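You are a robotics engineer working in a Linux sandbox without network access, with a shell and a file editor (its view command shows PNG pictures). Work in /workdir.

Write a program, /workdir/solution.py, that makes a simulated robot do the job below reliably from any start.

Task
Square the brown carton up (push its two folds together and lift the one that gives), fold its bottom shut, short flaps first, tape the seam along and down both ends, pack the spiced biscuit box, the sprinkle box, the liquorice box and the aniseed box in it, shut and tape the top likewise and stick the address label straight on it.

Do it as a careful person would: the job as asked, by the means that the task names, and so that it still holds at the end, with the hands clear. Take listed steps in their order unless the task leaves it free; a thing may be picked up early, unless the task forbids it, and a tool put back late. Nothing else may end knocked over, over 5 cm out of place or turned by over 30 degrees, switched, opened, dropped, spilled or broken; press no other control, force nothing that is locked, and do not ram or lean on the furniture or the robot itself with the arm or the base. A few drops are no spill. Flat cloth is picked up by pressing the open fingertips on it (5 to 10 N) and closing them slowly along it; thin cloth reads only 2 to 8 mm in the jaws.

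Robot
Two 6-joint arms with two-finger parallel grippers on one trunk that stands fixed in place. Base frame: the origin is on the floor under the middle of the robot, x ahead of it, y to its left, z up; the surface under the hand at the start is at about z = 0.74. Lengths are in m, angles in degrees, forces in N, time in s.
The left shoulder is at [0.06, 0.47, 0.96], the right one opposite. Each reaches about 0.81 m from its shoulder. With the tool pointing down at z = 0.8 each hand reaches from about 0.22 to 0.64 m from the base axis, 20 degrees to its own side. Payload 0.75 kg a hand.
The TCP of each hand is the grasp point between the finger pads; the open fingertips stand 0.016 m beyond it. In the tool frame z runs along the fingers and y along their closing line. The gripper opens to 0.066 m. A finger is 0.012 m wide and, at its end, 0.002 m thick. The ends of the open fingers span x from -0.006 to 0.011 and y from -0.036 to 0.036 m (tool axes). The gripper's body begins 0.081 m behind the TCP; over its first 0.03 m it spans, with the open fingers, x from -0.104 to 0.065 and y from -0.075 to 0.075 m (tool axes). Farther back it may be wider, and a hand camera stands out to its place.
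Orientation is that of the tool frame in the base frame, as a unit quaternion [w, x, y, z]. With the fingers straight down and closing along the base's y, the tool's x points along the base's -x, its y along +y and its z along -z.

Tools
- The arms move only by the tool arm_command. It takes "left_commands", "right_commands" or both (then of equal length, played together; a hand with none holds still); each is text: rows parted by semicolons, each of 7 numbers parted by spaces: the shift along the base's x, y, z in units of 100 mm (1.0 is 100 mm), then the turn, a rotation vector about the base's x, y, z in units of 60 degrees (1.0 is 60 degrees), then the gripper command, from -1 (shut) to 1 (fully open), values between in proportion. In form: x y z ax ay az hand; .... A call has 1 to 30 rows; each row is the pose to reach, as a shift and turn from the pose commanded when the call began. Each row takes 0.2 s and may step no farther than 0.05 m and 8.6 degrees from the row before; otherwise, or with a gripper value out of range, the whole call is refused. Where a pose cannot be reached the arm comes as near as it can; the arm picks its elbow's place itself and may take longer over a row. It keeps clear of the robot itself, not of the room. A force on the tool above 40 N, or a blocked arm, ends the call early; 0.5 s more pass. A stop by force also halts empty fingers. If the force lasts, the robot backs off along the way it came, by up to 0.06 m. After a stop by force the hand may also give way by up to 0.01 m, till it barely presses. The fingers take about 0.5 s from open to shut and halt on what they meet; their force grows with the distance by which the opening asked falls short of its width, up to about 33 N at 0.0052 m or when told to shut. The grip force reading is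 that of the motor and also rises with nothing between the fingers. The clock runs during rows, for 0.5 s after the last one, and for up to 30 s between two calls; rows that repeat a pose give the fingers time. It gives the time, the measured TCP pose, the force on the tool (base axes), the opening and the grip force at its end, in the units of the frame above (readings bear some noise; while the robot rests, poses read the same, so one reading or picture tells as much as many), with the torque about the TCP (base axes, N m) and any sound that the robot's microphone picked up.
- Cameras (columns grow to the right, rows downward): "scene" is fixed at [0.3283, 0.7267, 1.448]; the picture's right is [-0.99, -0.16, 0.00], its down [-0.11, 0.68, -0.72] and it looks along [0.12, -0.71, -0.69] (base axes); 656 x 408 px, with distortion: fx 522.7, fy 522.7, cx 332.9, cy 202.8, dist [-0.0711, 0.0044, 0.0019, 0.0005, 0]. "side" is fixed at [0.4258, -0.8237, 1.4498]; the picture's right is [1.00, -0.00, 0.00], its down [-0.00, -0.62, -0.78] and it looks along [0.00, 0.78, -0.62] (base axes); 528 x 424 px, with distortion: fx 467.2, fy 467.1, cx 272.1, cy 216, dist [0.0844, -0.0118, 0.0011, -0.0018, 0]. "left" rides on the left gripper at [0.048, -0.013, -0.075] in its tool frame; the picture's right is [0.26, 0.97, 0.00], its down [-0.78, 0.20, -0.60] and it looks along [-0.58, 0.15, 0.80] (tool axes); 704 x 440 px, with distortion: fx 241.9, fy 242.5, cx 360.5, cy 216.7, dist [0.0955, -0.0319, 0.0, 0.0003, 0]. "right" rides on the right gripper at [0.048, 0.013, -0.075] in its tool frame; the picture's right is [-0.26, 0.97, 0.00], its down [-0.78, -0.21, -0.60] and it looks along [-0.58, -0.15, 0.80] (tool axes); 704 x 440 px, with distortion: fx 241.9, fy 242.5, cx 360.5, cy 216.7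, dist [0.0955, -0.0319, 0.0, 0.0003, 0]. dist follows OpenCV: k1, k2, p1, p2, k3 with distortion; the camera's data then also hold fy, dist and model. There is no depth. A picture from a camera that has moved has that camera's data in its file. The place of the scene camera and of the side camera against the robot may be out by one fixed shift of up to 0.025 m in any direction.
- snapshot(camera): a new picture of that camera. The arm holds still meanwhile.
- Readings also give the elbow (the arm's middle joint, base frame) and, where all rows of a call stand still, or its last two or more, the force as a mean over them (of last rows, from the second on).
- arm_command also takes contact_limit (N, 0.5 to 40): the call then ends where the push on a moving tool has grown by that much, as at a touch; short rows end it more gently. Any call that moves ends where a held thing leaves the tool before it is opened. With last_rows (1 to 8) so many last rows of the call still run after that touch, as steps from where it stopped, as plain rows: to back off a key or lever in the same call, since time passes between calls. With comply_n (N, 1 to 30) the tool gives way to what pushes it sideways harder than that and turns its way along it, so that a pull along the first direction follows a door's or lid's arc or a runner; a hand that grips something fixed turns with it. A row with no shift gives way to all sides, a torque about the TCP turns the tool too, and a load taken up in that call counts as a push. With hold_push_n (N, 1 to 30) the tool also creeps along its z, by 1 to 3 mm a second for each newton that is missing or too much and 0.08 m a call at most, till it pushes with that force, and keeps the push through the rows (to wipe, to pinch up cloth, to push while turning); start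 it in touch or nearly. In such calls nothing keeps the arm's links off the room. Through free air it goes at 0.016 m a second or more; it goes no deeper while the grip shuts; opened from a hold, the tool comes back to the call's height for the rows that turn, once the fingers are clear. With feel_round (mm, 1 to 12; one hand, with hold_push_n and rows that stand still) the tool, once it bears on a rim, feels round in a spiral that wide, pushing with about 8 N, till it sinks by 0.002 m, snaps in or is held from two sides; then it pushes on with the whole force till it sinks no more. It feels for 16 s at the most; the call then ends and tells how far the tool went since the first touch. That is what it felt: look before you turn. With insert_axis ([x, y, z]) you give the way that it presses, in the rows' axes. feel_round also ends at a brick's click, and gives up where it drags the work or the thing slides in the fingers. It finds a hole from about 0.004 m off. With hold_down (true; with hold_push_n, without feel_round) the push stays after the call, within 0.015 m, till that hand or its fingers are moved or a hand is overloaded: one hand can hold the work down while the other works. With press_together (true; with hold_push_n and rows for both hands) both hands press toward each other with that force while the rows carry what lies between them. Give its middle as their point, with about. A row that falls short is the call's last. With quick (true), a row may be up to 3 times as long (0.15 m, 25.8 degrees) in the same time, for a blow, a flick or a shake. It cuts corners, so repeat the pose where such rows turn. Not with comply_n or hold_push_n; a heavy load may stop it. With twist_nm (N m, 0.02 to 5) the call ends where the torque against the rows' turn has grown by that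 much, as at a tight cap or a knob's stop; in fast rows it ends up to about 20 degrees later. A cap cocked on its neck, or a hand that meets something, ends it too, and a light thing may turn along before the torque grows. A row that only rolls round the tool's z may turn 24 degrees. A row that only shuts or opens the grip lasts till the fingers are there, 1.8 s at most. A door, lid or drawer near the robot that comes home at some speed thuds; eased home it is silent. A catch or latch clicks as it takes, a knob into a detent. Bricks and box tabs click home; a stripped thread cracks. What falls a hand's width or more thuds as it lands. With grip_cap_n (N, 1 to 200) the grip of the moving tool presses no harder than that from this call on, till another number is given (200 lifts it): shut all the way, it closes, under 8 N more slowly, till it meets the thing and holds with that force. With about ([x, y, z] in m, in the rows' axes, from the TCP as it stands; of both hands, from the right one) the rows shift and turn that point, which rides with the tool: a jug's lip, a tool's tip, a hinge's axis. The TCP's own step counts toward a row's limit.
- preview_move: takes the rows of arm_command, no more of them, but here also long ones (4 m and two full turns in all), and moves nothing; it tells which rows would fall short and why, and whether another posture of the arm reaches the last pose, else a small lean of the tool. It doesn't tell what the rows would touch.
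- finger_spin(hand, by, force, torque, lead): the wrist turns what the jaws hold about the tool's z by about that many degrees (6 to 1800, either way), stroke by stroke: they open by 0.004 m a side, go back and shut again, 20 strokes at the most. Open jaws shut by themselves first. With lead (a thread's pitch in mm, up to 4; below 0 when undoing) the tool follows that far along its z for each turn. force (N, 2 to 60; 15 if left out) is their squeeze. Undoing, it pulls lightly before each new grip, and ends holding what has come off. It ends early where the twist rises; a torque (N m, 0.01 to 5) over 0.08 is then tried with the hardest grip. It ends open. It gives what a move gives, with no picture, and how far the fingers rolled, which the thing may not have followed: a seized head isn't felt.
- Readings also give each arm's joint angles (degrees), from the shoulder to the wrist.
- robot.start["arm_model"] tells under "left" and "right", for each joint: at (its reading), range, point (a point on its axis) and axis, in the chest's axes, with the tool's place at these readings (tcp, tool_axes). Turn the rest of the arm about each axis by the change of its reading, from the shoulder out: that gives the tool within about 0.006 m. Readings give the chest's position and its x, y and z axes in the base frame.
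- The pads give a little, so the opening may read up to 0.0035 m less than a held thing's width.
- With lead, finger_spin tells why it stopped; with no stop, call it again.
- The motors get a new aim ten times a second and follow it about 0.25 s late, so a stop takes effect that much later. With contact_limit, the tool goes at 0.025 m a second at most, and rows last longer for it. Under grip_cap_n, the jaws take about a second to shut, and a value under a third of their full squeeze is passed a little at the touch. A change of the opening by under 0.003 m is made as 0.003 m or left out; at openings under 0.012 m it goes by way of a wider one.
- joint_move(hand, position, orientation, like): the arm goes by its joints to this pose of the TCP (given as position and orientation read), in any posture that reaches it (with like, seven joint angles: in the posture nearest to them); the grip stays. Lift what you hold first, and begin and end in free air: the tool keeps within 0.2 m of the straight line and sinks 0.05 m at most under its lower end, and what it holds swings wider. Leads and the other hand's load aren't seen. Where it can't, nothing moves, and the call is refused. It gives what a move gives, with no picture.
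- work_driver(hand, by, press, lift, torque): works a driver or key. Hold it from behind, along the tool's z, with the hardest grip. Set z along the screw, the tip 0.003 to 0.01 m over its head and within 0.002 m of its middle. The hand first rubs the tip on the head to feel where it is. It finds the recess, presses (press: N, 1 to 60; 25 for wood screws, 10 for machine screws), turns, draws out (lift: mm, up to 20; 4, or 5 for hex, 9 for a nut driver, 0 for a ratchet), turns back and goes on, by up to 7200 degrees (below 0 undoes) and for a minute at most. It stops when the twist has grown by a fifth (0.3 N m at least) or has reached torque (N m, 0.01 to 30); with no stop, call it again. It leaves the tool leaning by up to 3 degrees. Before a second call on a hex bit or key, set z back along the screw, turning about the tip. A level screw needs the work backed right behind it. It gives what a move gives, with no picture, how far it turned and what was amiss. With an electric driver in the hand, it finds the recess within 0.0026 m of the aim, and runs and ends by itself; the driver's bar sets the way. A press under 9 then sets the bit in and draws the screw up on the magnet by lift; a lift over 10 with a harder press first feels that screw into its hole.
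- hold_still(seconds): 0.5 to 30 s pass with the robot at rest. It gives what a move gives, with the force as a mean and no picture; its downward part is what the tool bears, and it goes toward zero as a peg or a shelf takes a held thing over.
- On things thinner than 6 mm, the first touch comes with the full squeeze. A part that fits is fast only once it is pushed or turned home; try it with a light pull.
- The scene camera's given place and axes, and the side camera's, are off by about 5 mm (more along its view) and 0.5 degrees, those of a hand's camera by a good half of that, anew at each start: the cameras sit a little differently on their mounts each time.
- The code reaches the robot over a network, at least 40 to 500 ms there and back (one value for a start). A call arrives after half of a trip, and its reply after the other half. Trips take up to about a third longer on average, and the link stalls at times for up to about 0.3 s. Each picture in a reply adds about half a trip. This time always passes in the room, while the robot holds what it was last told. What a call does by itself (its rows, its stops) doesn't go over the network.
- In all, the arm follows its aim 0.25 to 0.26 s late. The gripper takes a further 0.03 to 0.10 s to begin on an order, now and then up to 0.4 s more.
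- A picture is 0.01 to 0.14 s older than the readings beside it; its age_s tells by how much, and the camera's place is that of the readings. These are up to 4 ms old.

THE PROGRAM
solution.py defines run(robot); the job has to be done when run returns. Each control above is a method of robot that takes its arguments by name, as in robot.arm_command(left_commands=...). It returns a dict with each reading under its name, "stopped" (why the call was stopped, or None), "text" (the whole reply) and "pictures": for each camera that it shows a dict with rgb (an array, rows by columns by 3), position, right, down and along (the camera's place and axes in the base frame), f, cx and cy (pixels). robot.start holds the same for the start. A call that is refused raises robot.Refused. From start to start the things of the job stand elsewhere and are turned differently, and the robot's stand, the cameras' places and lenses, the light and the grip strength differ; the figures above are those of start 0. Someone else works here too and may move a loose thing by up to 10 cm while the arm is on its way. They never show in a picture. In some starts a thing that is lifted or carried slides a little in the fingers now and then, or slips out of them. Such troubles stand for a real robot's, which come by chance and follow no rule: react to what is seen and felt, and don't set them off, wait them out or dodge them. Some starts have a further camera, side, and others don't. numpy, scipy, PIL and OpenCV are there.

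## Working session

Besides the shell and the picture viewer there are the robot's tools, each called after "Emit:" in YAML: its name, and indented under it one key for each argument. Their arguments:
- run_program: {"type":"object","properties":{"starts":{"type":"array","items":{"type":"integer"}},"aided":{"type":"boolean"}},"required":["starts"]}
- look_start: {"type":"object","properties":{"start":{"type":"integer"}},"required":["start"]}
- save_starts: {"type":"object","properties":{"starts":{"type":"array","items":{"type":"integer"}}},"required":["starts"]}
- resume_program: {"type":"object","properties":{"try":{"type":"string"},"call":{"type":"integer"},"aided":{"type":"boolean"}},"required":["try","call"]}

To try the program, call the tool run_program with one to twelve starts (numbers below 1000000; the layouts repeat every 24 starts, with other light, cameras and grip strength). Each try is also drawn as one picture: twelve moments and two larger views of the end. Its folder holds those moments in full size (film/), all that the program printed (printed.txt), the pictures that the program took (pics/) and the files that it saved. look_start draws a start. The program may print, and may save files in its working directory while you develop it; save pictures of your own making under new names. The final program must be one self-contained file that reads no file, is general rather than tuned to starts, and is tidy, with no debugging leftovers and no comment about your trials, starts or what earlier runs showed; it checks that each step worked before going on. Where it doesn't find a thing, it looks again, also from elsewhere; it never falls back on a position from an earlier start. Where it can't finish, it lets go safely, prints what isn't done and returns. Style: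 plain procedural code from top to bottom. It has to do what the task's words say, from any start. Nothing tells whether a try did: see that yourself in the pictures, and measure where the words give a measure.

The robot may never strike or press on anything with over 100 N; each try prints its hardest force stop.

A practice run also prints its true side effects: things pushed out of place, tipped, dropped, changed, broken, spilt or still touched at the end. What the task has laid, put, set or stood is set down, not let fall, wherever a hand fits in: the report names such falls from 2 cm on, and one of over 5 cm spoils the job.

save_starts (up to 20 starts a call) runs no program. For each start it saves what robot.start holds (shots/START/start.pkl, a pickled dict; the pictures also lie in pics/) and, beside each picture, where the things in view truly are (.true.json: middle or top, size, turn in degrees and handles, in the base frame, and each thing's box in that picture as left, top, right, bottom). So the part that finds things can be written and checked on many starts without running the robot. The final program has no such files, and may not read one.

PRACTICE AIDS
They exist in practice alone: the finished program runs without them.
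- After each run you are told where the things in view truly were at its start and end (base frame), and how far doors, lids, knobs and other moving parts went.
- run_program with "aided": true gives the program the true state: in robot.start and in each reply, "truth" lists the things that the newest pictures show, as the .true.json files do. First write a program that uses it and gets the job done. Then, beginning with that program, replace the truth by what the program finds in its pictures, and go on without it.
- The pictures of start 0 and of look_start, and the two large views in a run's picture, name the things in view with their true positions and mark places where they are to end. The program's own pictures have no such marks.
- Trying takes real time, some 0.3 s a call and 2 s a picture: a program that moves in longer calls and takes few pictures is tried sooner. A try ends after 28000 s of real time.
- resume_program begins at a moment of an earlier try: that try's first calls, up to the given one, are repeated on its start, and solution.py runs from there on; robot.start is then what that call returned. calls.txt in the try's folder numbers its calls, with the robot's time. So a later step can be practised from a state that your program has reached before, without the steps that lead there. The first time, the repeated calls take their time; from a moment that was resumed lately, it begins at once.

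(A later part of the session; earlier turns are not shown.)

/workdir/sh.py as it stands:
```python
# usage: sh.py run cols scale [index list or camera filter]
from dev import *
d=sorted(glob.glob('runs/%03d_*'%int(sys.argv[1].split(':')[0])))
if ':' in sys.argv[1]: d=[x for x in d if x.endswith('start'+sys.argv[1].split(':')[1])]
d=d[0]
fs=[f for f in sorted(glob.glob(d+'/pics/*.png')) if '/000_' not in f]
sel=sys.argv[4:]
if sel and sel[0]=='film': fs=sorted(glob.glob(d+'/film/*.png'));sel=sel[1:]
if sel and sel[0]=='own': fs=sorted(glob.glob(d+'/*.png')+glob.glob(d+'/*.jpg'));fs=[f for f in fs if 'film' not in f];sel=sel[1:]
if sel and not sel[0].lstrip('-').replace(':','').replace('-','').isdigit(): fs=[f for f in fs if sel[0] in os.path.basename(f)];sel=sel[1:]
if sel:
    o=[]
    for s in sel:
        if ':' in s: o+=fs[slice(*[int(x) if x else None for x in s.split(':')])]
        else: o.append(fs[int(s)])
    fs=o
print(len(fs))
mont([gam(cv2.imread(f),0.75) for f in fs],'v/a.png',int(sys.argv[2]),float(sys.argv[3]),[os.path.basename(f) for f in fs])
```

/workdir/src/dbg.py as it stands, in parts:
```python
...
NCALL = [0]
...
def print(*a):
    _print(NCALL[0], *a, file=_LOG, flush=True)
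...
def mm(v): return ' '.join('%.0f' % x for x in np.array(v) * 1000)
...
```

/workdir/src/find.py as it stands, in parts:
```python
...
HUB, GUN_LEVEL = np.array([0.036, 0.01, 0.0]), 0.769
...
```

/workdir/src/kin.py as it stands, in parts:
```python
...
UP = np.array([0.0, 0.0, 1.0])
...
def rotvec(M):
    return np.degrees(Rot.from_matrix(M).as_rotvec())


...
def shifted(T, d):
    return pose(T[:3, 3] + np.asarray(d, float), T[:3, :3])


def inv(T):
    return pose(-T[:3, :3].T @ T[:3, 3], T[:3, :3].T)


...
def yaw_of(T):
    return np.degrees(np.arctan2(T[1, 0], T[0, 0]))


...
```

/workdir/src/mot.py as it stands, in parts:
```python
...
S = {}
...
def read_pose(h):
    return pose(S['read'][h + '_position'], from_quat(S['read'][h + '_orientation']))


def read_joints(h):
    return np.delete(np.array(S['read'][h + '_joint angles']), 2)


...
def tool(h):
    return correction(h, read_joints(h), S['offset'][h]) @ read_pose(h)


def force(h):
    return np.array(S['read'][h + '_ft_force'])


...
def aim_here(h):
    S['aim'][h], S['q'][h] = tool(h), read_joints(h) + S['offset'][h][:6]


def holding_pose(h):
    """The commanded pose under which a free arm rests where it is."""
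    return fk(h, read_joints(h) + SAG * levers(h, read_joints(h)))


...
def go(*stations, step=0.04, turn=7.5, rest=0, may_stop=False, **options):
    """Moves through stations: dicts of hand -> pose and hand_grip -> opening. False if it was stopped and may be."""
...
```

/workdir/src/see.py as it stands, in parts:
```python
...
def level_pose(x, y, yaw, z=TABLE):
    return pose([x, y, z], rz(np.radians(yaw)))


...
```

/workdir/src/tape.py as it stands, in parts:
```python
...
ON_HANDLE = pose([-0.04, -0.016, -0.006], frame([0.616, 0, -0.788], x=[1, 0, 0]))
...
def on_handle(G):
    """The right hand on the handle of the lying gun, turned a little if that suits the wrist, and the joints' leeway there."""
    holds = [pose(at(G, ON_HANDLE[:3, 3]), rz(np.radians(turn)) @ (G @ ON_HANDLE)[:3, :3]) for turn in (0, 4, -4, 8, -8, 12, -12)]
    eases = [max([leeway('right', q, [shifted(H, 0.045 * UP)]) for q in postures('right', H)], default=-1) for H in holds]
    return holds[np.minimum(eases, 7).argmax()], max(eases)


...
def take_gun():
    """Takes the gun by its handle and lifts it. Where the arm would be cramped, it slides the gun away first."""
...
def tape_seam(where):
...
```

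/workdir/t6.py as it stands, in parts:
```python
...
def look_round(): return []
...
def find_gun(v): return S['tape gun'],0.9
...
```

```bash
cd /workdir && cat xb.py build.py; cat x.py | head -30; cat src/watch.py
```

```text
# experiment build: python3 xb.py file.py [@run:start:mark] ; file.py defines run(robot) or exp()
import sys,subprocess
subprocess.run(['python3','build.py']+sys.argv[2:])
s=open('solution.py').read()+'\n'+open(sys.argv[1]).read()+'''
def run(robot):
    begin(robot)
    for t in robot.start.get('truth', []) or []: TR[t['name']] = dict(t, t=0)
    if RESUME is not None:
        old = pickle.loads(RESUME)
        S.update(old['S']); NCALL[0] = old['n']
        for k, v in old['TR'].items(): TR.setdefault(k, v)
    try: exp()
    except Exception: print(traceback.format_exc()); _print('crash')
    keep()
'''
open('solution.py','w').write(s);compile(s,'s','exec')
import sys,glob,os,pickle,re
# usage: build.py [stop=N] [@run:start:mark] | final
P='kin cam mot see dbg sq stand flap turn tape pack label find watch start job devrun'.split()
A=sys.argv[1:]
if 'final' in A: P=[p for p in P if p not in ('dbg','devrun')]
s=''.join(open('/workdir/src/%s.py'%p).read() for p in P)
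if 'final' in A:
    s=re.sub(r'^ +(dprint|st|show|mark)\(.*\n','',s,flags=re.M)
else:
    b=None
    for a in A:
        if a[0]=='@':
            r,st,m=a[1:].split(':')
            d=glob.glob('/workdir/runs/%03d_start%s'%(int(r),st))[0]
            b=open(d+'/mark_%s.pkl'%m,'rb').read();print('resume',os.path.basename(d),pickle.loads(b)['n'])
    s+='\nSTOP_AT = %d\nRESUME = %r\n'%(([int(a[5:]) for a in A if a.startswith('stop=')]+[99])[0],b)
open('/workdir/solution.py','w').write(s)
compile(s,'solution.py','exec')
def row(A, B):
    return ' '.join('%.4f' % v for v in (*(10 * (B - A)[:3, 3]), *(rotvec(B[:3, :3] @ A[:3, :3].T) / 60), 1))
def exp():
    for tilt in (38, 25):
        for y, yaw in ((-0.54, -20), (-0.48, -3), (-0.36, -1)):
            a = np.radians(tilt)
            hold = pose(ON_HANDLE[:3, 3], frame([np.sin(a), 0, -np.cos(a)], x=[1, 0, 0]))
            H = lambda x, dz: shifted(level_pose(x, y, yaw, GUN_LEVEL) @ hold, dz * UP)
            travel({'right': H(0.45, 0.1)}, 0.95)
            for dz in (0, 0.045, 0.1):
                xs = np.arange(0.42, 0.27, -0.006)
                r = S['robot'].preview_move(right_commands=';'.join(row(S['sent']['right'], H(x, dz)) for x in xs))
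                t = r['text']
                import re
                m = re.search(r'row (\d+):', t)
                k = int(m.group(1)) - 1 if m else None
                if k is None: print(tilt, y, dz, 'none', t[:100])
                else:
                    T = H(xs[k], dz); w = T[:3, 3] - T[:3, 2] * HAND - SHOULDER['right']
                    print(tilt, y, dz, 'x %.3f' % xs[k], 'r %.0f z %.0f' % (1000 * np.hypot(*w[:2]), 1000 * w[2]), [q.round() for q in ik('right', T)][:1], t[m.start():m.start() + 60].replace('\n', ' '))


TALL, SQUAT = TABLE + RIM + FLAP, TABLE + TOP
STRAIGHT, FOLDED = [0, 0, 0, 0], [90, 90, 90, 90]
STATIONS = {'flat': (0.37, 0.05, 0), 'open': (0.35, -0.095, 0), 'fold': (0.35, -0.1, 16), 'tape top': (0.385, -0.1, 48),
            'label': (0.38, -0.06, 20), 'turn': (0.38, -0.02, 0), 'pack': (0.37, 0.03, 0), 'pack aside': (0.355, 0.08, 8)}


def station(name, level=TABLE):
    return level_pose(*S['stations'][name], level)


def carton_shape(level):
    """The carton's faces as a function of its numbers: lying if the level is the table's, else upright."""
    return lying_faces if level == TABLE else lambda p: standing_faces(p, level)


def expect(place, angle, upper, lower):
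    """Notes a state that the carton may be in at the next look."""
    S['maybe'].insert(0, (place[2, 3], np.array([*place[:2, 3], yaw_of(place), angle, *upper, *lower], float)))


def headroom():
    return max(0.9, *[carton_shape(level)(p)[..., 2].max() + 0.04 for level, p in S['maybe']])


def watch():
    """Looks at the carton from both sides. Gives its place, the angle of its walls and those of its upper flaps."""
    if S.get('watched') != S['read']['time']:
        S['views'] = []
        for ahead, rise in ((0.08, 0.1), (0.0, 0.2)):
            middle = carton_shape(S['maybe'][0][0])(S['maybe'][0][1]).mean((0, 1))
            travel({h: sighting(h, [middle[0] + ahead, middle[1] - 0.34 * m, max(headroom(), 0.96) + rise], middle, 20)
                    for h, m in MIRROR.items()}, headroom(), **{h + '_grip': OPEN for h in HANDS if h not in S['carried']})
            S['views'] += look_round()
            quality, state = carton_state(S['views'])
            if quality > 0.75:
                break
        if quality < 0.6:
            raise RuntimeError('the carton cannot be made out')
        S['maybe'], S['watched'] = [state], S['read']['time']
    level, p = S['maybe'][0]
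    return level_pose(*p[:3], level), p[3], p[4:8]


def carton_state(views):
    """The best fit of the states that the carton may be in, after its quality."""
    best = (0.0, None)
    for all_round in (False, True):
        for level, guess in S['maybe']:
            doubt = [0.02, 0.02, 10, 8, *[12] * 4, *[{TABLE: 12, TALL: 3, SQUAT: 0.1}[level]] * 4]
            p, quality = fit_carton(views, carton_shape(level), guess, doubt, all_round)
            if quality > best[0] + 0.02:
                best = quality, (level, p)
        if best[0] > 0.75:
            break
    return best


def check_place(what, faces):
    """Makes sure that no camera sees the bare table where a thing's faces are thought to be, unless a new look has confirmed them."""
    weights = np.array([np.outer([u, 1 - u], [v, 1 - v]).ravel()[[0, 1, 3, 2]] for u, v, _ in lattice((0, 1), (0, 1), (0, 0), 7)[::7]])
    points = (weights @ faces).reshape(-1, 1, 3) + 0.013 * np.vstack([np.eye(3), -np.eye(3)])
    bare = [(sample(table_colour(v) * v['clear'], project(v, points)) > 0.5).all(1).mean() for v in look_round()]
    dprint('bare %s' % np.round(bare, 3))
    if max(bare) > 0.04 and np.abs(faces - S.pop('doubted', 0)).max() > 0.008:
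        S['doubted'] = faces
        raise RuntimeError('the %s is not where it was' % what)


def check_carton():
    level, p = S['maybe'][-1]
    check_place('carton', carton_shape(level)(p)[::3])


def overlook(spot):
    """The pose from which the nearer hand looks down on a spot."""
    h = 'left' if spot[1] > 0 else 'right'
    out = (spot[:3] - SHOULDER[h]) * [1, 1, 0]
    place = SHOULDER[h] + unit(out) * np.clip(np.linalg.norm(out) - 0.1, 0.3, 0.45)
    return h, sighting(h, [*place[:2], max(1.05, headroom() + 0.08)], spot, 20)


def search(what, find, near):
    """Looks for a thing from over where it was last seen, then from other places as well."""
    views, side = [], 1 if near[1] > 0 else -1
    for x, y in (near[:2], (0.55, 0.2 * side), (0.35, 0.4 * side), (0.5, -0.2 * side)):
        h, T = overlook(np.array([x, y, TABLE]))
        travel({h: T}, headroom(), **{h + '_grip': OPEN})
        views = [v for v in views if v['camera'] in HANDS] + look_round()
        *found, quality = find(views)
        dprint('search %s %.2f' % (what, quality))
        if quality > 0.68:
            return found
    raise RuntimeError('the %s is not to be seen' % what)


def withdraw():
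    """Lets go of what isn't carried and backs out along the fingers, puts back what is carried and takes the hands to rest."""
    for h in HANDS:
        if h in S['carried'] and not S['carried'][h][0]():
            del S['carried'][h]
        if h not in S['carried']:
            go({h: tool(h), h + '_grip': min(opening(h) + 0.015, OPEN), 'rows': 3}, may_stop=True, grip_cap_n=200)
            go({h: within_reach(h, backed(S['aim'][h], 0.04))}, step=0.015, may_stop=True)
    travel({h: REST[h] for h in HANDS if h not in S['carried']}, headroom())
    for _, put_back in list(S['carried'].values()):
        put_back()
    travel(REST, headroom())
    return True
```

```bash
cd /workdir && cat > x.py <<'E'
def exp():
    G = level_pose(0.417, -0.538, -21, GUN_LEVEL)
    S['sent']['right'] = holding_pose('right'); aim_here('right')
    G, q = find_gun(look_round())
    H = on_handle(G)[0]
    print(mm(G[:3, 3]), yaw_of(G), mm(H[:3, 3]), rotvec((inv(G @ ON_HANDLE) @ H)[:3, :3]))
    go({'right_grip': 0.05, 'rows': 2})
    for d in np.arange(0.04, -0.001, -0.005):
        ok = go({'right': shifted(H, d * UP)}, rest=2, may_stop=True)
        print(mm([d]), mm((tool('right') - H)[:3, 3]), read_joints('right').round(), S['q']['right'].round(), force('right'), S['read']['right_ft_torque'], S['read']['right_elbow'])
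        if not ok: break
    look_round()
E
python3 xb.py x.py @112:0:8
```

```text
resume 112_start0 197
```

Emit:
resume_program:
  try: "112_start0"
  call: 236
  aided: true

```text
start 0: the program ran to its end; ended at 387 s after 18 calls; force stops 0; side effects: none; picture: runs/113_start0/film.png
truly, at the start (base frame, m): brown carton middle [0.339, -0.108, 0.742], turned -88.0 degrees; spiced biscuit box middle [0.395, 0.128, 0.76], turned 179.0 degrees; brown carton inside top [0.294, -0.109, 0.828], turned -88.0 degrees; sprinkle box middle [0.26, 0.277, 0.76], turned -170.0 degrees; liquorice box middle [0.46, 0.296, 0.755], turned -80.0 degrees; aniseed box middle [0.536, 0.037, 0.756], turned 128.0 degrees; address label middle [0.635, -0.374, 0.815], turned -123.0 degrees; brown carton back wall middle [0.343, -0.278, 0.752], turned to 178.0 degrees (shut 90.0, open 0.0); brown carton back top flap middle [0.437, -0.276, 0.752], turned to 0.0 degrees (shut 90.0, open 0.0); brown carton front top flap middle [0.432, -0.106, 0.742], turned to 0.0 degrees (shut 90.0, open 0.0); brown carton left wall middle [0.338, -0.073, 0.749], turned to 2.0 degrees (shut 90.0, open 0.0); brown carton right wall middle [0.344, -0.313, 0.745], turned to 2.0 degrees (shut 90.0, open 0.0); brown carton left top flap middle [0.428, -0.071, 0.749], turned to 0.0 degrees (shut 90.0, open 0.0); brown carton right top flap middle [0.434, -0.311, 0.745], turned to -0.0 degrees (shut 90.0, open 0.0); brown carton back bottom flap middle [0.249, -0.28, 0.752], turned to 0.0 degrees (shut 90.0, open 0.0); brown carton front bottom flap middle [0.245, -0.111, 0.742], turned to 0.0 degrees (shut 90.0, open 0.0)
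truly, at the end (base frame, m): brown carton middle [0.328, -0.16, 0.876], turned -42.0 degrees; spiced biscuit box middle [0.414, 0.398, 0.76], turned 19.0 degrees; sprinkle box middle [0.26, 0.277, 0.76], turned -170.0 degrees; liquorice box middle [0.46, 0.296, 0.755], turned -80.0 degrees; aniseed box middle [0.559, 0.328, 0.756], turned 104.0 degrees; address label middle [0.635, -0.374, 0.815], turned -123.0 degrees; blue tape gun middle [0.417, -0.538, 0.769], turned -21.0 degrees; brown carton back bottom flap middle [0.424, -0.058, 0.955], turned to 49.9 degrees (shut 90.0, open 0.0); brown carton left bottom flap middle [0.328, -0.045, 0.925], turned to 88.2 degrees (shut 90.0, open 0.0); brown carton back wall middle [0.446, -0.033, 0.876], turned to 91.5 degrees (shut 90.0, open 0.0); brown carton left wall middle [0.296, -0.015, 0.876], turned to 88.5 degrees (shut 90.0, open 0.0); label feeder middle [0.657, -0.388, 0.777], turned -123.0 degrees; brown carton front bottom flap middle [0.347, -0.137, 0.958], turned to 44.0 degrees (shut 90.0, open 0.0); brown carton right bottom flap middle [0.446, -0.148, 0.924], turned to 88.5 degrees (shut 90.0, open 0.0); brown carton back top flap middle [0.446, -0.033, 0.783], turned to -0.2 degrees (shut 90.0, open 0.0); brown carton right top flap middle [0.478, -0.178, 0.787], turned to 0.0 degrees (shut 90.0, open 0.0)
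truly, parts that move: brown carton back wall turns from 90 (shut) to 0 (open) degrees: 178 at the start, 91.4 to 178 on the way, 91.5 at the end; brown carton back top flap turns from 90 (shut) to 0 (open) degrees: 0 at the start, -0.2 to 0 on the way, -0.2 at the end; brown carton front top flap turns from 90 (shut) to 0 (open) degrees: 0 at the start, 0 to 0.3 on the way, 0.3 at the end; brown carton left wall turns from 90 (shut) to 0 (open) degrees: 2 at the start, 2 to 88.6 on the way, 88.5 at the end; brown carton right wall turns from 90 (shut) to 0 (open) degrees: 2 at the start, 2 to 88.6 on the way, 88.5 at the end; brown carton left top flap turns from 90 (shut) to 0 (open) degrees: 0 at the start, 0 to 0 on the way, -0 at the end; brown carton right top flap turns from 90 (shut) to 0 (open) degrees: -0 at the start, -0 to -0 on the way, 0 at the end; brown carton back bottom flap turns from 90 (shut) to 0 (open) degrees: 0 at the start, 0 to 50.1 on the way, 49.9 at the end
```

```bash
cd /workdir && cut -c1-220 runs/113_start0/log.txt
```

```text
201 415 -541 769 -21.278361498117455 372 -541 763 [-7.391 -0.     9.454]
203 40 -4 -1 37 [  -2.   11.  151. -121.   25.  -27.] [  -1.   11.  150. -124.   24.  -26.] [ 0.8 -0.4  2.3] [0.04, 0.03, 0.06] [0.176, -0.475, 1.2427]
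204 35 -6 -1 30 [  -2.   13.  151. -123.   26.  -25.] [  -1.   12.  150. -127.   25.  -24.] [0.6 0.2 2.6] [0.03, 0.06, 0.03] [0.184, -0.475, 1.239]
205 30 -6 -0 25 [  -2.   14.  151. -125.   26.  -23.] [  -1.   13.  150. -129.   25.  -21.] [-1.7 -0.9  2.4] [0.06, 0.09, 0.02] [0.19, -0.476, 1.2371]
206 25 -7 -0 20 [  -2.   15.  151. -126.   27.  -21.] [  -1.   15.  150. -131.   26.  -19.] [-1.9 -1.4  2.9] [0.07, 0.08, -0.02] [0.196, -0.4762, 1.2341]
207 20 -7 -1 15 [  -2.   17.  150. -128.   28.  -19.] [  -1.   16.  150. -133.   27.  -17.] [-2.9  0.   3. ] [0.06, 0.06, 0.01] [0.203, -0.4761, 1.23]
208 15 -5 1 11 [  -2.   18.  150. -131.   29.  -16.] [  -1.   17.  150. -135.   28.  -15.] [-2.1  0.2  2.5] [0.03, 0.09, 0.0] [0.21, -0.4759, 1.2259]
209 10 -4 1 6 [  -2.   19.  150. -132.   30.  -15.] [  -1.   19.  150. -136.   29.  -13.] [-2.2 -0.3  2.7] [0.05, 0.04, 0.02] [0.216, -0.4758, 1.2232]
210 5 -4 1 2 [  -2.   21.  150. -134.   30.  -13.] [  -1.   20.  149. -138.   30.  -11.] [-2.1  0.8  3.1] [0.02, 0.05, 0.0] [0.2211, -0.4759, 1.22]
211 0 -4 2 -3 [  -2.   22.  150. -135.   32.  -11.] [  -1.   22.  149. -139.   31.  -10.] [-3.   0.   2.4] [0.04, 0.06, 0.03] [0.2281, -0.4771, 1.216]
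```

```bash
cd /workdir && cat > x.py <<'E'
def exp():
    print(S['read']['text'][:1500])
    print(mm(tool('right')[:3,3]), rotvec((inv(level_pose(0.415, -0.541, -21.3, GUN_LEVEL) @ ON_HANDLE) @ tool('right'))[:3, :3]))
    look_round()
E
python3 xb.py x.py @112:0:8
```

```text
resume 112_start0 197
```

Emit:
resume_program:
  try: "112_start0"
  call: 237

```text
start 0: the program ran to its end; ended at 376 s after 4 calls; force stops 1, the hardest at 44 N; side effects: none; picture: runs/114_start0/film.png
truly, at the start (base frame, m): brown carton middle [0.339, -0.108, 0.742], turned -88.0 degrees; spiced biscuit box middle [0.395, 0.128, 0.76], turned 179.0 degrees; brown carton inside top [0.294, -0.109, 0.828], turned -88.0 degrees; sprinkle box middle [0.26, 0.277, 0.76], turned -170.0 degrees; liquorice box middle [0.46, 0.296, 0.755], turned -80.0 degrees; aniseed box middle [0.536, 0.037, 0.756], turned 128.0 degrees; address label middle [0.635, -0.374, 0.815], turned -123.0 degrees; brown carton back wall middle [0.343, -0.278, 0.752], turned to 178.0 degrees (shut 90.0, open 0.0); brown carton back top flap middle [0.437, -0.276, 0.752], turned to 0.0 degrees (shut 90.0, open 0.0); brown carton front top flap middle [0.432, -0.106, 0.742], turned to 0.0 degrees (shut 90.0, open 0.0); brown carton left wall middle [0.338, -0.073, 0.749], turned to 2.0 degrees (shut 90.0, open 0.0); brown carton right wall middle [0.344, -0.313, 0.745], turned to 2.0 degrees (shut 90.0, open 0.0); brown carton left top flap middle [0.428, -0.071, 0.749], turned to 0.0 degrees (shut 90.0, open 0.0); brown carton right top flap middle [0.434, -0.311, 0.745], turned to -0.0 degrees (shut 90.0, open 0.0); brown carton back bottom flap middle [0.249, -0.28,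 0.752], turned to 0.0 degrees (shut 90.0, open 0.0); brown carton front bottom flap middle [0.245, -0.111, 0.742], turned to 0.0 degrees (shut 90.0, open 0.0)
truly, at the end (base frame, m): brown carton middle [0.328, -0.16, 0.876], turned -42.0 degrees; spiced biscuit box middle [0.414, 0.398, 0.76], turned 19.0 degrees; sprinkle box middle [0.26, 0.277, 0.76], turned -170.0 degrees; liquorice box middle [0.46, 0.296, 0.755], turned -80.0 degrees; aniseed box middle [0.559, 0.328, 0.756], turned 104.0 degrees; address label middle [0.635, -0.374, 0.815], turned -123.0 degrees; blue tape gun middle [0.436, -0.543, 0.769], turned -22.0 degrees; brown carton back bottom flap middle [0.424, -0.058, 0.955], turned to 49.9 degrees (shut 90.0, open 0.0); brown carton left bottom flap middle [0.328, -0.045, 0.925], turned to 88.2 degrees (shut 90.0, open 0.0); brown carton back wall middle [0.446, -0.033, 0.876], turned to 91.5 degrees (shut 90.0, open 0.0); label feeder middle [0.657, -0.388, 0.777], turned -123.0 degrees; brown carton left wall middle [0.296, -0.015, 0.876], turned to 88.5 degrees (shut 90.0, open 0.0); brown carton front bottom flap middle [0.347, -0.137, 0.958], turned to 44.0 degrees (shut 90.0, open 0.0); brown carton right bottom flap middle [0.446, -0.148, 0.924], turned to 88.5 degrees (shut 90.0, open 0.0); brown carton back top flap middle [0.446, -0.033, 0.783], turned to -0.2 degrees (shut 90.0, open 0.0); brown carton right top flap middle [0.478, -0.178, 0.787], turned to 0.0 degrees (shut 90.0, open 0.0)
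truly, parts that move: brown carton back wall turns from 90 (shut) to 0 (open) degrees: 178 at the start, 91.5 to 178 on the way, 91.5 at the end; brown carton back top flap turns from 90 (shut) to 0 (open) degrees: 0 at the start, -0.2 to 0 on the way, -0.2 at the end; brown carton front top flap turns from 90 (shut) to 0 (open) degrees: 0 at the start, 0 to 0 on the way, 0 at the end; brown carton left wall turns from 90 (shut) to 0 (open) degrees: 2 at the start, 2 to 88.5 on the way, 88.5 at the end; brown carton right wall turns from 90 (shut) to 0 (open) degrees: 2 at the start, 2 to 2 on the way, 2 at the end; brown carton left top flap turns from 90 (shut) to 0 (open) degrees: 0 at the start, 0 to 0 on the way, 0 at the end; brown carton right top flap turns from 90 (shut) to 0 (open) degrees: -0 at the start, -0 to -0 on the way, 0 at the end; brown carton back bottom flap turns from 90 (shut) to 0 (open) degrees: 0 at the start, 0 to 49.9 on the way, 49.9 at the end
```

```bash
cd /workdir && cut -c1-260 runs/114_start0/log.txt; python3 sh.py 114:0 2 1 >/dev/null
```

```text
197 time: 375.1
left_position: [0.4418, 0.1582, 1.0973]
left_orientation: [0.263, 0.842, 0.438, -0.174]
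left_ft_force: [-0.2, -0.2, 0.3]
left_ft_torque: [0.0, -0.04, -0.03]
left_grip_width: 0.066
left_finger_force: 0.0
left_joint angles: [26.1, 16.1, 0.0, 69.0, 34.5, 82.2, -99.9]
left_elbow: [0.1861, 0.408, 1.2319]
right_position: [0.3885, -0.5609, 0.7995]
right_orientation: [0.107, 0.878, -0.31, 0.349]
right_ft_force: [3.4, 1.4, -4.5]
right_ft_torque: [-0.04, -0.02, -0.04]
right_grip_width: 0.0497
right_finger_force: 0.0
right_joint angles: [-2.6, 15.2, 0.0, 148.7, -131.7, 30.6, -15.4]
right_elbow: [0.1961, -0.476, 1.234]
right joints allow a turn about the tool's z of: [190.0, -160.0]
chest position: [-0.0001, 0.0001, 0.9601]
chest axes: [[1.0, 0.0, 0.0], [0.0, 1.0, 0.0], [0.0, 0.0, 1.0]]
stops so far: 1, the hardest at 44 N
stopped in row 7 (right hand): the force on the tool passed its limit at 44 N (the readings are from after the stop); the commanded pose is now the measured one
197 391 -544 799 [-6.108  4.741 10.522]
```

View /workdir/v/a.png

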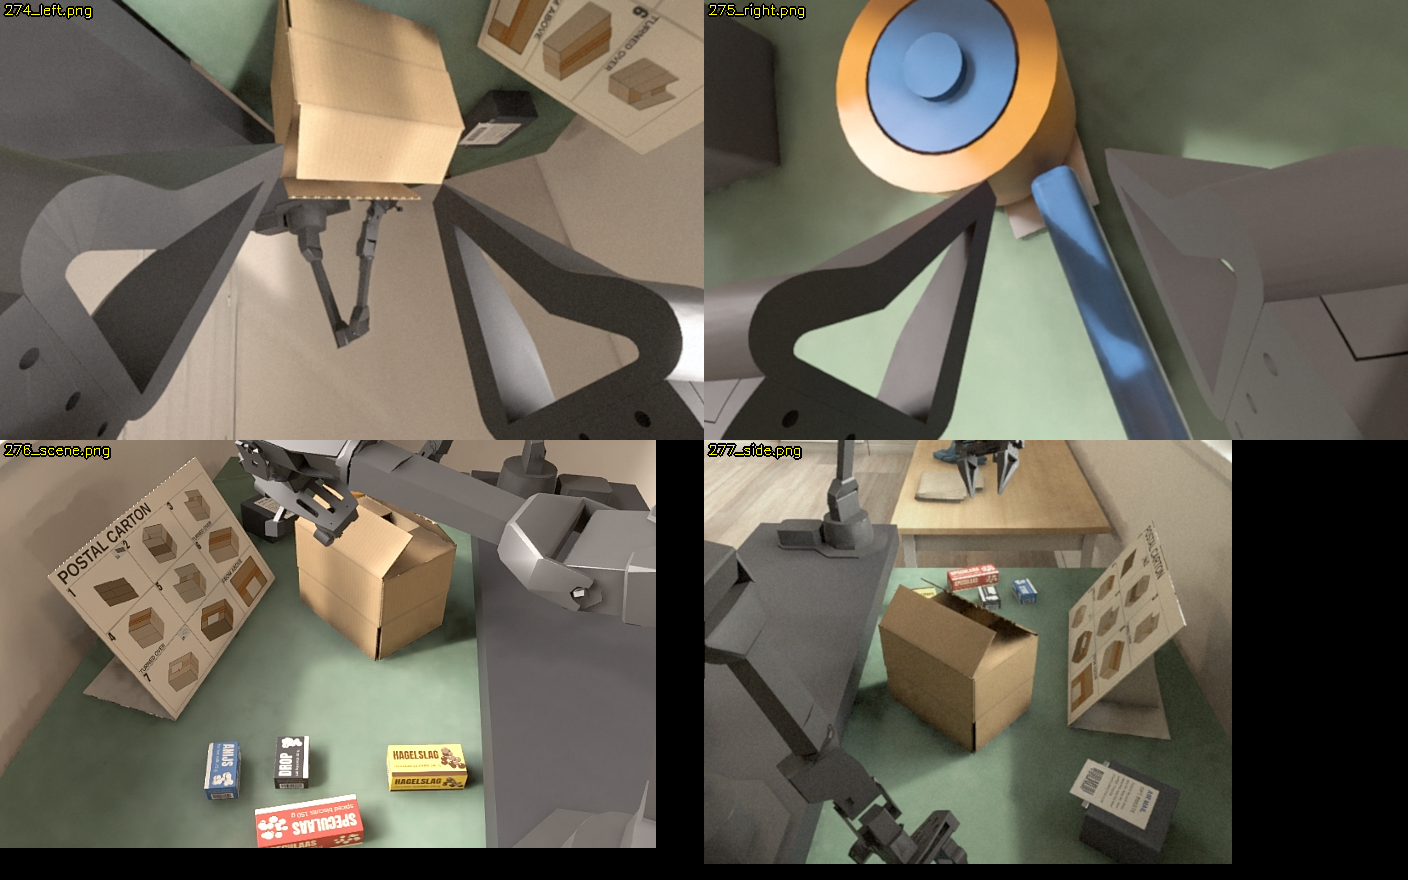

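```bash
cd /workdir && cat > x.py <<'E'
def exp():
    G, q = find_gun(look_round())
    H = on_handle(G)[0]
    S['sent']['right'] = holding_pose('right'); aim_here('right')
    go({'right_grip': 0.05, 'rows': 2})
    def pr(n): print(n, mm((tool('right') - H)[:3, 3]), rotvec((inv(H) @ tool('right'))[:3, :3]).round(1), read_joints('right').round(), S['q']['right'].round(), force('right'), S['read']['right_ft_torque'], S['read']['time'])
    for d in (0.025, 0.018, 0.012, 0.006, 0.0):
        go({'right': shifted(H, (d + 0.045) * UP)}, step=0.01, rest=1); pr('up')
        ok = go({'right': shifted(H, d * UP)}, step=0.012, rest=1, may_stop=True)
        pr(mm([d]))
        if not ok: break
    look_round()
E
python3 xb.py x.py @112:0:8
```

```text
resume 112_start0 197
```

Emit:
resume_program:
  try: "112_start0"
  call: 236

```text
start 0: the program ran to its end; ended at 392 s after 19 calls; force stops 0; side effects: none; picture: runs/115_start0/film.png
truly, at the start (base frame, m): brown carton middle [0.339, -0.108, 0.742], turned -88.0 degrees; spiced biscuit box middle [0.395, 0.128, 0.76], turned 179.0 degrees; brown carton inside top [0.294, -0.109, 0.828], turned -88.0 degrees; sprinkle box middle [0.26, 0.277, 0.76], turned -170.0 degrees; liquorice box middle [0.46, 0.296, 0.755], turned -80.0 degrees; aniseed box middle [0.536, 0.037, 0.756], turned 128.0 degrees; address label middle [0.635, -0.374, 0.815], turned -123.0 degrees; brown carton back wall middle [0.343, -0.278, 0.752], turned to 178.0 degrees (shut 90.0, open 0.0); brown carton back top flap middle [0.437, -0.276, 0.752], turned to 0.0 degrees (shut 90.0, open 0.0); brown carton front top flap middle [0.432, -0.106, 0.742], turned to 0.0 degrees (shut 90.0, open 0.0); brown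 carton left wall middle [0.338, -0.073, 0.749], turned to 2.0 degrees (shut 90.0, open 0.0); brown carton right wall middle [0.344, -0.313, 0.745], turned to 2.0 degrees (shut 90.0, open 0.0); brown carton left top flap middle [0.428, -0.071, 0.749], turned to 0.0 degrees (shut 90.0, open 0.0); brown carton right top flap middle [0.434, -0.311, 0.745], turned to -0.0 degrees (shut 90.0, open 0.0); brown carton back bottom flap middle [0.249, -0.28, 0.752], turned to 0.0 degrees (shut 90.0, open 0.0); brown carton front bottom flap middle [0.245, -0.111, 0.742], turned to 0.0 degrees (shut 90.0, open 0.0)
truly, at the end (base frame, m): brown carton middle [0.328, -0.16, 0.876], turned -42.0 degrees; spiced biscuit box middle [0.414, 0.398, 0.76], turned 19.0 degrees; sprinkle box middle [0.26, 0.277, 0.76], turned -170.0 degrees; liquorice box middle [0.46, 0.296, 0.755], turned -80.0 degrees; aniseed box middle [0.559, 0.328, 0.756], turned 104.0 degrees; address label middle [0.635, -0.374, 0.815], turned -123.0 degrees; blue tape gun middle [0.417, -0.538, 0.769], turned -21.0 degrees; brown carton back bottom flap middle [0.424, -0.058, 0.955], turned to 49.9 degrees (shut 90.0, open 0.0); brown carton left bottom flap middle [0.328, -0.045, 0.925], turned to 88.2 degrees (shut 90.0, open 0.0); brown carton back wall middle [0.446, -0.033, 0.876], turned to 91.5 degrees (shut 90.0, open 0.0); brown carton left wall middle [0.296, -0.015, 0.876], turned to 88.5 degrees (shut 90.0, open 0.0); label feeder middle [0.657, -0.388, 0.777], turned -123.0 degrees; brown carton front bottom flap middle [0.347, -0.137, 0.958], turned to 44.0 degrees (shut 90.0, open 0.0); brown carton right bottom flap middle [0.446, -0.148, 0.924], turned to 88.5 degrees (shut 90.0, open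 0.0); brown carton back top flap middle [0.446, -0.033, 0.783], turned to -0.2 degrees (shut 90.0, open 0.0); brown carton right top flap middle [0.478, -0.178, 0.787], turned to 0.0 degrees (shut 90.0, open 0.0)
truly, parts that move: brown carton back wall turns from 90 (shut) to 0 (open) degrees: 178 at the start, 91.5 to 178 on the way, 91.5 at the end; brown carton back top flap turns from 90 (shut) to 0 (open) degrees: 0 at the start, -0.2 to 0 on the way, -0.2 at the end; brown carton front top flap turns from 90 (shut) to 0 (open) degrees: 0 at the start, 0 to 0 on the way, 0 at the end; brown carton left wall turns from 90 (shut) to 0 (open) degrees: 2 at the start, 2 to 88.5 on the way, 88.5 at the end; brown carton right wall turns from 90 (shut) to 0 (open) degrees: 2 at the start, 2 to 2 on the way, 2 at the end; brown carton left top flap turns from 90 (shut) to 0 (open) degrees: 0 at the start, 0 to 0 on the way, 0 at the end; brown carton right top flap turns from 90 (shut) to 0 (open) degrees: -0 at the start, -0 to -0 on the way, 0 at the end; brown carton back bottom flap turns from 90 (shut) to 0 (open) degrees: 0 at the start, 0 to 49.9 on the way, 49.9 at the end
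```

```bash
cd /workdir && cut -c1-260 runs/115_start0/log.txt
```

```text
203 up -2 0 68 [-0.1 -0.2 -0.1] [  -2.    3.  150. -102.   21.  -47.] [  -1.    3.  150. -106.   20.  -46.] [ 3.1 -1.5 -2.4] [0.09, 0.0, 0.03] 376.2
204 25 -4 0 21 [-0.4 -0.8 -0.1] [  -2.   15.  150. -126.   27.  -21.] [  -1.   15.  150. -131.   26.  -19.] [ 1.1 -1.1  2.3] [0.04, 0.01, 0.04] 377.9
205 up -4 0 60 [-0.3 -0.4 -0.5] [  -2.    5.  150. -106.   22.  -43.] [  -1.    5.  150. -111.   21.  -41.] [ 1.8  0.6 -1.2] [-0.07, -0.03, -0.02] 379.5
206 18 -5 2 13 [-0.1 -0.8 -0.5] [  -2.   17.  150. -129.   29.  -18.] [  -1.   17.  150. -134.   27.  -16.] [-1.6  0.8  3.1] [0.05, 0.05, -0.01] 381.1
207 up -5 1 53 [-0.4 -0.9 -0.4] [  -2.    6.  150. -109.   22.  -39.] [  -1.    6.  150. -115.   22.  -37.] [-0.2  0.1 -3.5] [-0.06, -0.02, -0.02] 382.8
208 12 -4 1 8 [-0.1 -0.5 -0.6] [  -2.   19.  150. -131.   30.  -16.] [  -1.   18.  150. -136.   29.  -14.] [-2.9 -0.2  2.4] [0.03, 0.07, 0.01] 384.4
209 up -4 1 47 [-0.4 -0.7 -0.2] [  -2.    8.  150. -114.   24.  -34.] [  -1.    8.  150. -118.   22.  -33.] [ 2.4 -0.2 -2.6] [-0.01, -0.02, -0.07] 386.0
210 6 -4 2 2 [-0.  -0.8 -0.7] [  -2.   20.  150. -133.   31.  -14.] [  -1.   20.  149. -138.   30.  -12.] [-2.5  0.8  2.6] [0.06, 0.06, 0.04] 387.7
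211 up -4 2 40 [ 0.  -0.5 -0.4] [  -2.   10.  151. -118.   24.  -30.] [  -1.    9.  150. -122.   23.  -29.] [ 2.3  0.  -3.3] [-0.03, -0.04, 0.01] 389.4
212 0 -4 2 -4 [-0.  -0.8 -0.5] [  -2.   22.  150. -134.   32.  -12.] [  -1.   22.  149. -139.   31.  -10.] [-1.4 -0.9  3.1] [0.03, 0.08, 0.02] 391.0
```

```bash
cd /workdir && cat > x.py <<'E'
_c2 = call
def call(name, **a):
    r = _c2(name, **a)
    if name == 'arm_command' and 'right_commands' in a and NCALL[0] > 228:
        rows = a['right_commands'].split(';')
        print('ROWS', len(rows), ' | '.join(rows[-7:]), {k: v for k, v in a.items() if 'commands' not in k})
        print('   sent', mm(S['sent']['right'][:3, 3]), 'read', mm(read_pose('right')[:3, 3]), read_joints('right').round(), S['q']['right'].round(), force('right'))
    return r
def exp():
    S.setdefault('gun home', S['tape gun'])
    tape_seam('tape bottom')
    take_gun()
E
python3 xb.py x.py @112:0:8
```

```text
resume 112_start0 197
```

Emit:
resume_program:
  try: "112_start0"
  call: 197

```text
start 0: the program ran to its end; ended at 367 s after 33 calls; force stops 1, the hardest at 45 N; side effects: none; picture: runs/116_start0/film.png
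truly, at the start (base frame, m): brown carton middle [0.339, -0.108, 0.742], turned -88.0 degrees; spiced biscuit box middle [0.395, 0.128, 0.76], turned 179.0 degrees; brown carton inside top [0.294, -0.109, 0.828], turned -88.0 degrees; sprinkle box middle [0.26, 0.277, 0.76], turned -170.0 degrees; liquorice box middle [0.46, 0.296, 0.755], turned -80.0 degrees; aniseed box middle [0.536, 0.037, 0.756], turned 128.0 degrees; address label middle [0.635, -0.374, 0.815], turned -123.0 degrees; brown carton back wall middle [0.343, -0.278, 0.752], turned to 178.0 degrees (shut 90.0, open 0.0); brown carton back top flap middle [0.437, -0.276, 0.752], turned to 0.0 degrees (shut 90.0, open 0.0); brown carton front top flap middle [0.432, -0.106, 0.742], turned to 0.0 degrees (shut 90.0, open 0.0); brown carton left wall middle [0.338, -0.073, 0.749], turned to 2.0 degrees (shut 90.0, open 0.0); brown carton right wall middle [0.344, -0.313, 0.745], turned to 2.0 degrees (shut 90.0, open 0.0); brown carton left top flap middle [0.428, -0.071, 0.749], turned to 0.0 degrees (shut 90.0, open 0.0); brown carton right top flap middle [0.434, -0.311, 0.745], turned to -0.0 degrees (shut 90.0, open 0.0); brown carton back bottom flap middle [0.249, -0.28, 0.752], turned to 0.0 degrees (shut 90.0, open 0.0); brown carton front bottom flap middle [0.245, -0.111, 0.742], turned to 0.0 degrees (shut 90.0, open 0.0)
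truly, at the end (base frame, m): brown carton middle [0.327, -0.16, 0.876], turned -42.0 degrees; spiced biscuit box middle [0.414, 0.398, 0.76], turned 19.0 degrees; sprinkle box middle [0.26, 0.277, 0.76], turned -170.0 degrees; liquorice box middle [0.46, 0.296, 0.755], turned -80.0 degrees; aniseed box middle [0.559, 0.328, 0.756], turned 104.0 degrees; address label middle [0.635, -0.374, 0.815], turned -123.0 degrees; blue tape gun middle [0.44, -0.542, 0.769], turned -23.0 degrees; brown carton left wall middle [0.296, -0.016, 0.876], turned to 88.4 degrees (shut 90.0, open 0.0); brown carton left bottom flap middle [0.327, -0.045, 0.924], turned to 88.4 degrees (shut 90.0, open 0.0); brown carton back wall middle [0.446, -0.034, 0.876], turned to 91.6 degrees (shut 90.0, open 0.0); brown carton left top flap middle [0.296, -0.016, 0.787], turned to -0.0 degrees (shut 90.0, open 0.0); brown carton back bottom flap middle [0.424, -0.058, 0.955], turned to 49.9 degrees (shut 90.0, open 0.0); brown carton back top flap middle [0.446, -0.034, 0.783], turned to -0.2 degrees (shut 90.0, open 0.0); brown carton front bottom flap middle [0.347, -0.138, 0.958], turned to 44.2 degrees (shut 90.0, open 0.0); brown carton right bottom flap middle [0.446, -0.149, 0.924], turned to 88.6 degrees (shut 90.0, open 0.0); brown carton front top flap middle [0.327, -0.16, 0.783], turned to 0.3 degrees (shut 90.0, open 0.0)
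truly, parts that move: brown carton back wall turns from 90 (shut) to 0 (open) degrees: 178 at the start, 91.4 to 178 on the way, 91.6 at the end; brown carton back top flap turns from 90 (shut) to 0 (open) degrees: 0 at the start, -0.2 to 0 on the way, -0.2 at the end; brown carton front top flap turns from 90 (shut) to 0 (open) degrees: 0 at the start, 0 to 1.5 on the way, 0.3 at the end; brown carton left wall turns from 90 (shut) to 0 (open) degrees: 2 at the start, 2 to 88.6 on the way, 88.4 at the end; brown carton right wall turns from 90 (shut) to 0 (open) degrees: 2 at the start, 2 to 88.6 on the way, 88.4 at the end; brown carton left top flap turns from 90 (shut) to 0 (open) degrees: 0 at the start, 0 to 0 on the way, -0 at the end; brown carton right top flap turns from 90 (shut) to 0 (open) degrees: -0 at the start, -0 to -0 on the way, 0 at the end; brown carton back bottom flap turns from 90 (shut) to 0 (open) degrees: 0 at the start, 0 to 50.1 on the way, 49.9 at the end
crash
```

```bash
cd /workdir && grep -v '^[0-9]*    \. ' runs/116_start0/log.txt | cut -c1-520 | head -40
```

```text
202   watch q0.87 tall [334 -81] y24 a-2 [48 53 80 83] ERR -2 1 y0.4 | C[254 -113 876] y-66 t90 w89~ L88~ R88~ F44~ B50~ F[ 5 -3  2][6 0 2]
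207   bare [0. 0. 0. 0.] | C[254 -113 876] y-66 t90 w89~ L88~ R88~ F44~ B50~ F[ 2 -1  2][ 1 -1  2]
208   caged | C[254 -113 876] y-66 t90 w89~ L88~ R88~ F44~ B50~ F[-4  8  1][-4 -6  1]
209   shoved | C[254 -113 876] y-66 t90 w89~ L88~ R88~ F44~ B50~ F[ 4 -3 -2][-5 -2  0]
215   search tape gun 0.98 | C[254 -113 876] y-66 t90 w89~ L88~ R88~ F44~ B50~ F[ 3 -4 -2][1 0 2]
220   gun 0.94 4 | C[254 -113 876] y-66 t90 w89~ L88~ R88~ F44~ B50~ F[ 4 -4 -2][2 1 2]
222   grasp 21.6 | C[254 -113 876] y-66 t90 w89~ L88~ R88~ F44~ B50~ F[ 2 -2 -2][ 0 -1  3]
229   gun 0.88 8 | C[254 -113 876] y-66 t90 w89~ L88~ R88~ F44~ B50~ F[ 2 -1 -1][ 1 -1  2]
230   STOP stopped in row 7 (right hand): the force on the tool passed its limit at 45 N (the readings are from after the
230 ROWS 7 0.0000 0.0000 0.0000 0.0000 0.0000 0.0000 0.5152 | 0.0000 0.0000 0.0000 0.0000 0.0000 0.0000 0.5152 | -0.0087 0.0045 -0.1097 -0.0033 -0.0005 -0.0068 0.5152 | -0.0129 0.0091 -0.2176 -0.0065 -0.0019 -0.0134 0.5152 | 0.0018 0.0133 -0.3189 -0.0098 -0.0071 -0.0200 0.5152 | 0.0233 0.0178 -0.4193 -0.0130 -0.0136 -0.0264 0.5152 | 0.0233 0.0178 -0.4193 -0.0130 -0.0136 -0.0264 0.5152 {}
230    sent 375 -558 810 read 390 -562 798 [  -2.   16.  148. -131.   32.  -14.] [  -0.   22.  149. -138.   31.  -10.] [ 2.7 -1.1 -3.6]
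230 Traceback (most recent call last):
  File "solution.py", line 2193, in run
    try: exp()
         ~~~^^
  File "solution.py", line 2184, in exp
    take_gun()
    ~~~~~~~~^^
  File "solution.py", line 1247, in take_gun
    H = S['gun grip'] = grasp_gun(on_handle(S['tape gun'])[0])
                        ~~~~~~~~~^^^^^^^^^^^^^^^^^^^^^^^^^^^^^
  File "solution.py", line 1230, in grasp_gun
    grasp('right', H, HANDLE)
    ~~~~~^^^^^^^^^^^^^^^^^^^^
  File "solution.py", line 392, in grasp
    go({h + '_grip': 0.05, 'rows': 2}, {h: T}, step=0.015, rest=1)
    ~~^^^^^^^^^^^^^^^^^^^^^^^^^^^^^^^^^^^^^^^^^^^^^^^^^^^^^^^^^^^^
  File "solution.py", line 310, in go
    raise RuntimeError('a move was cut short: %s' % (S['read']['stopped'] or 'out of reach'))
RuntimeError: a move was cut short: stopped in row 7 (right hand): the force on the tool passed its limit at 45 N (the readings are from after the stop); the commanded pose is now the measured one
```

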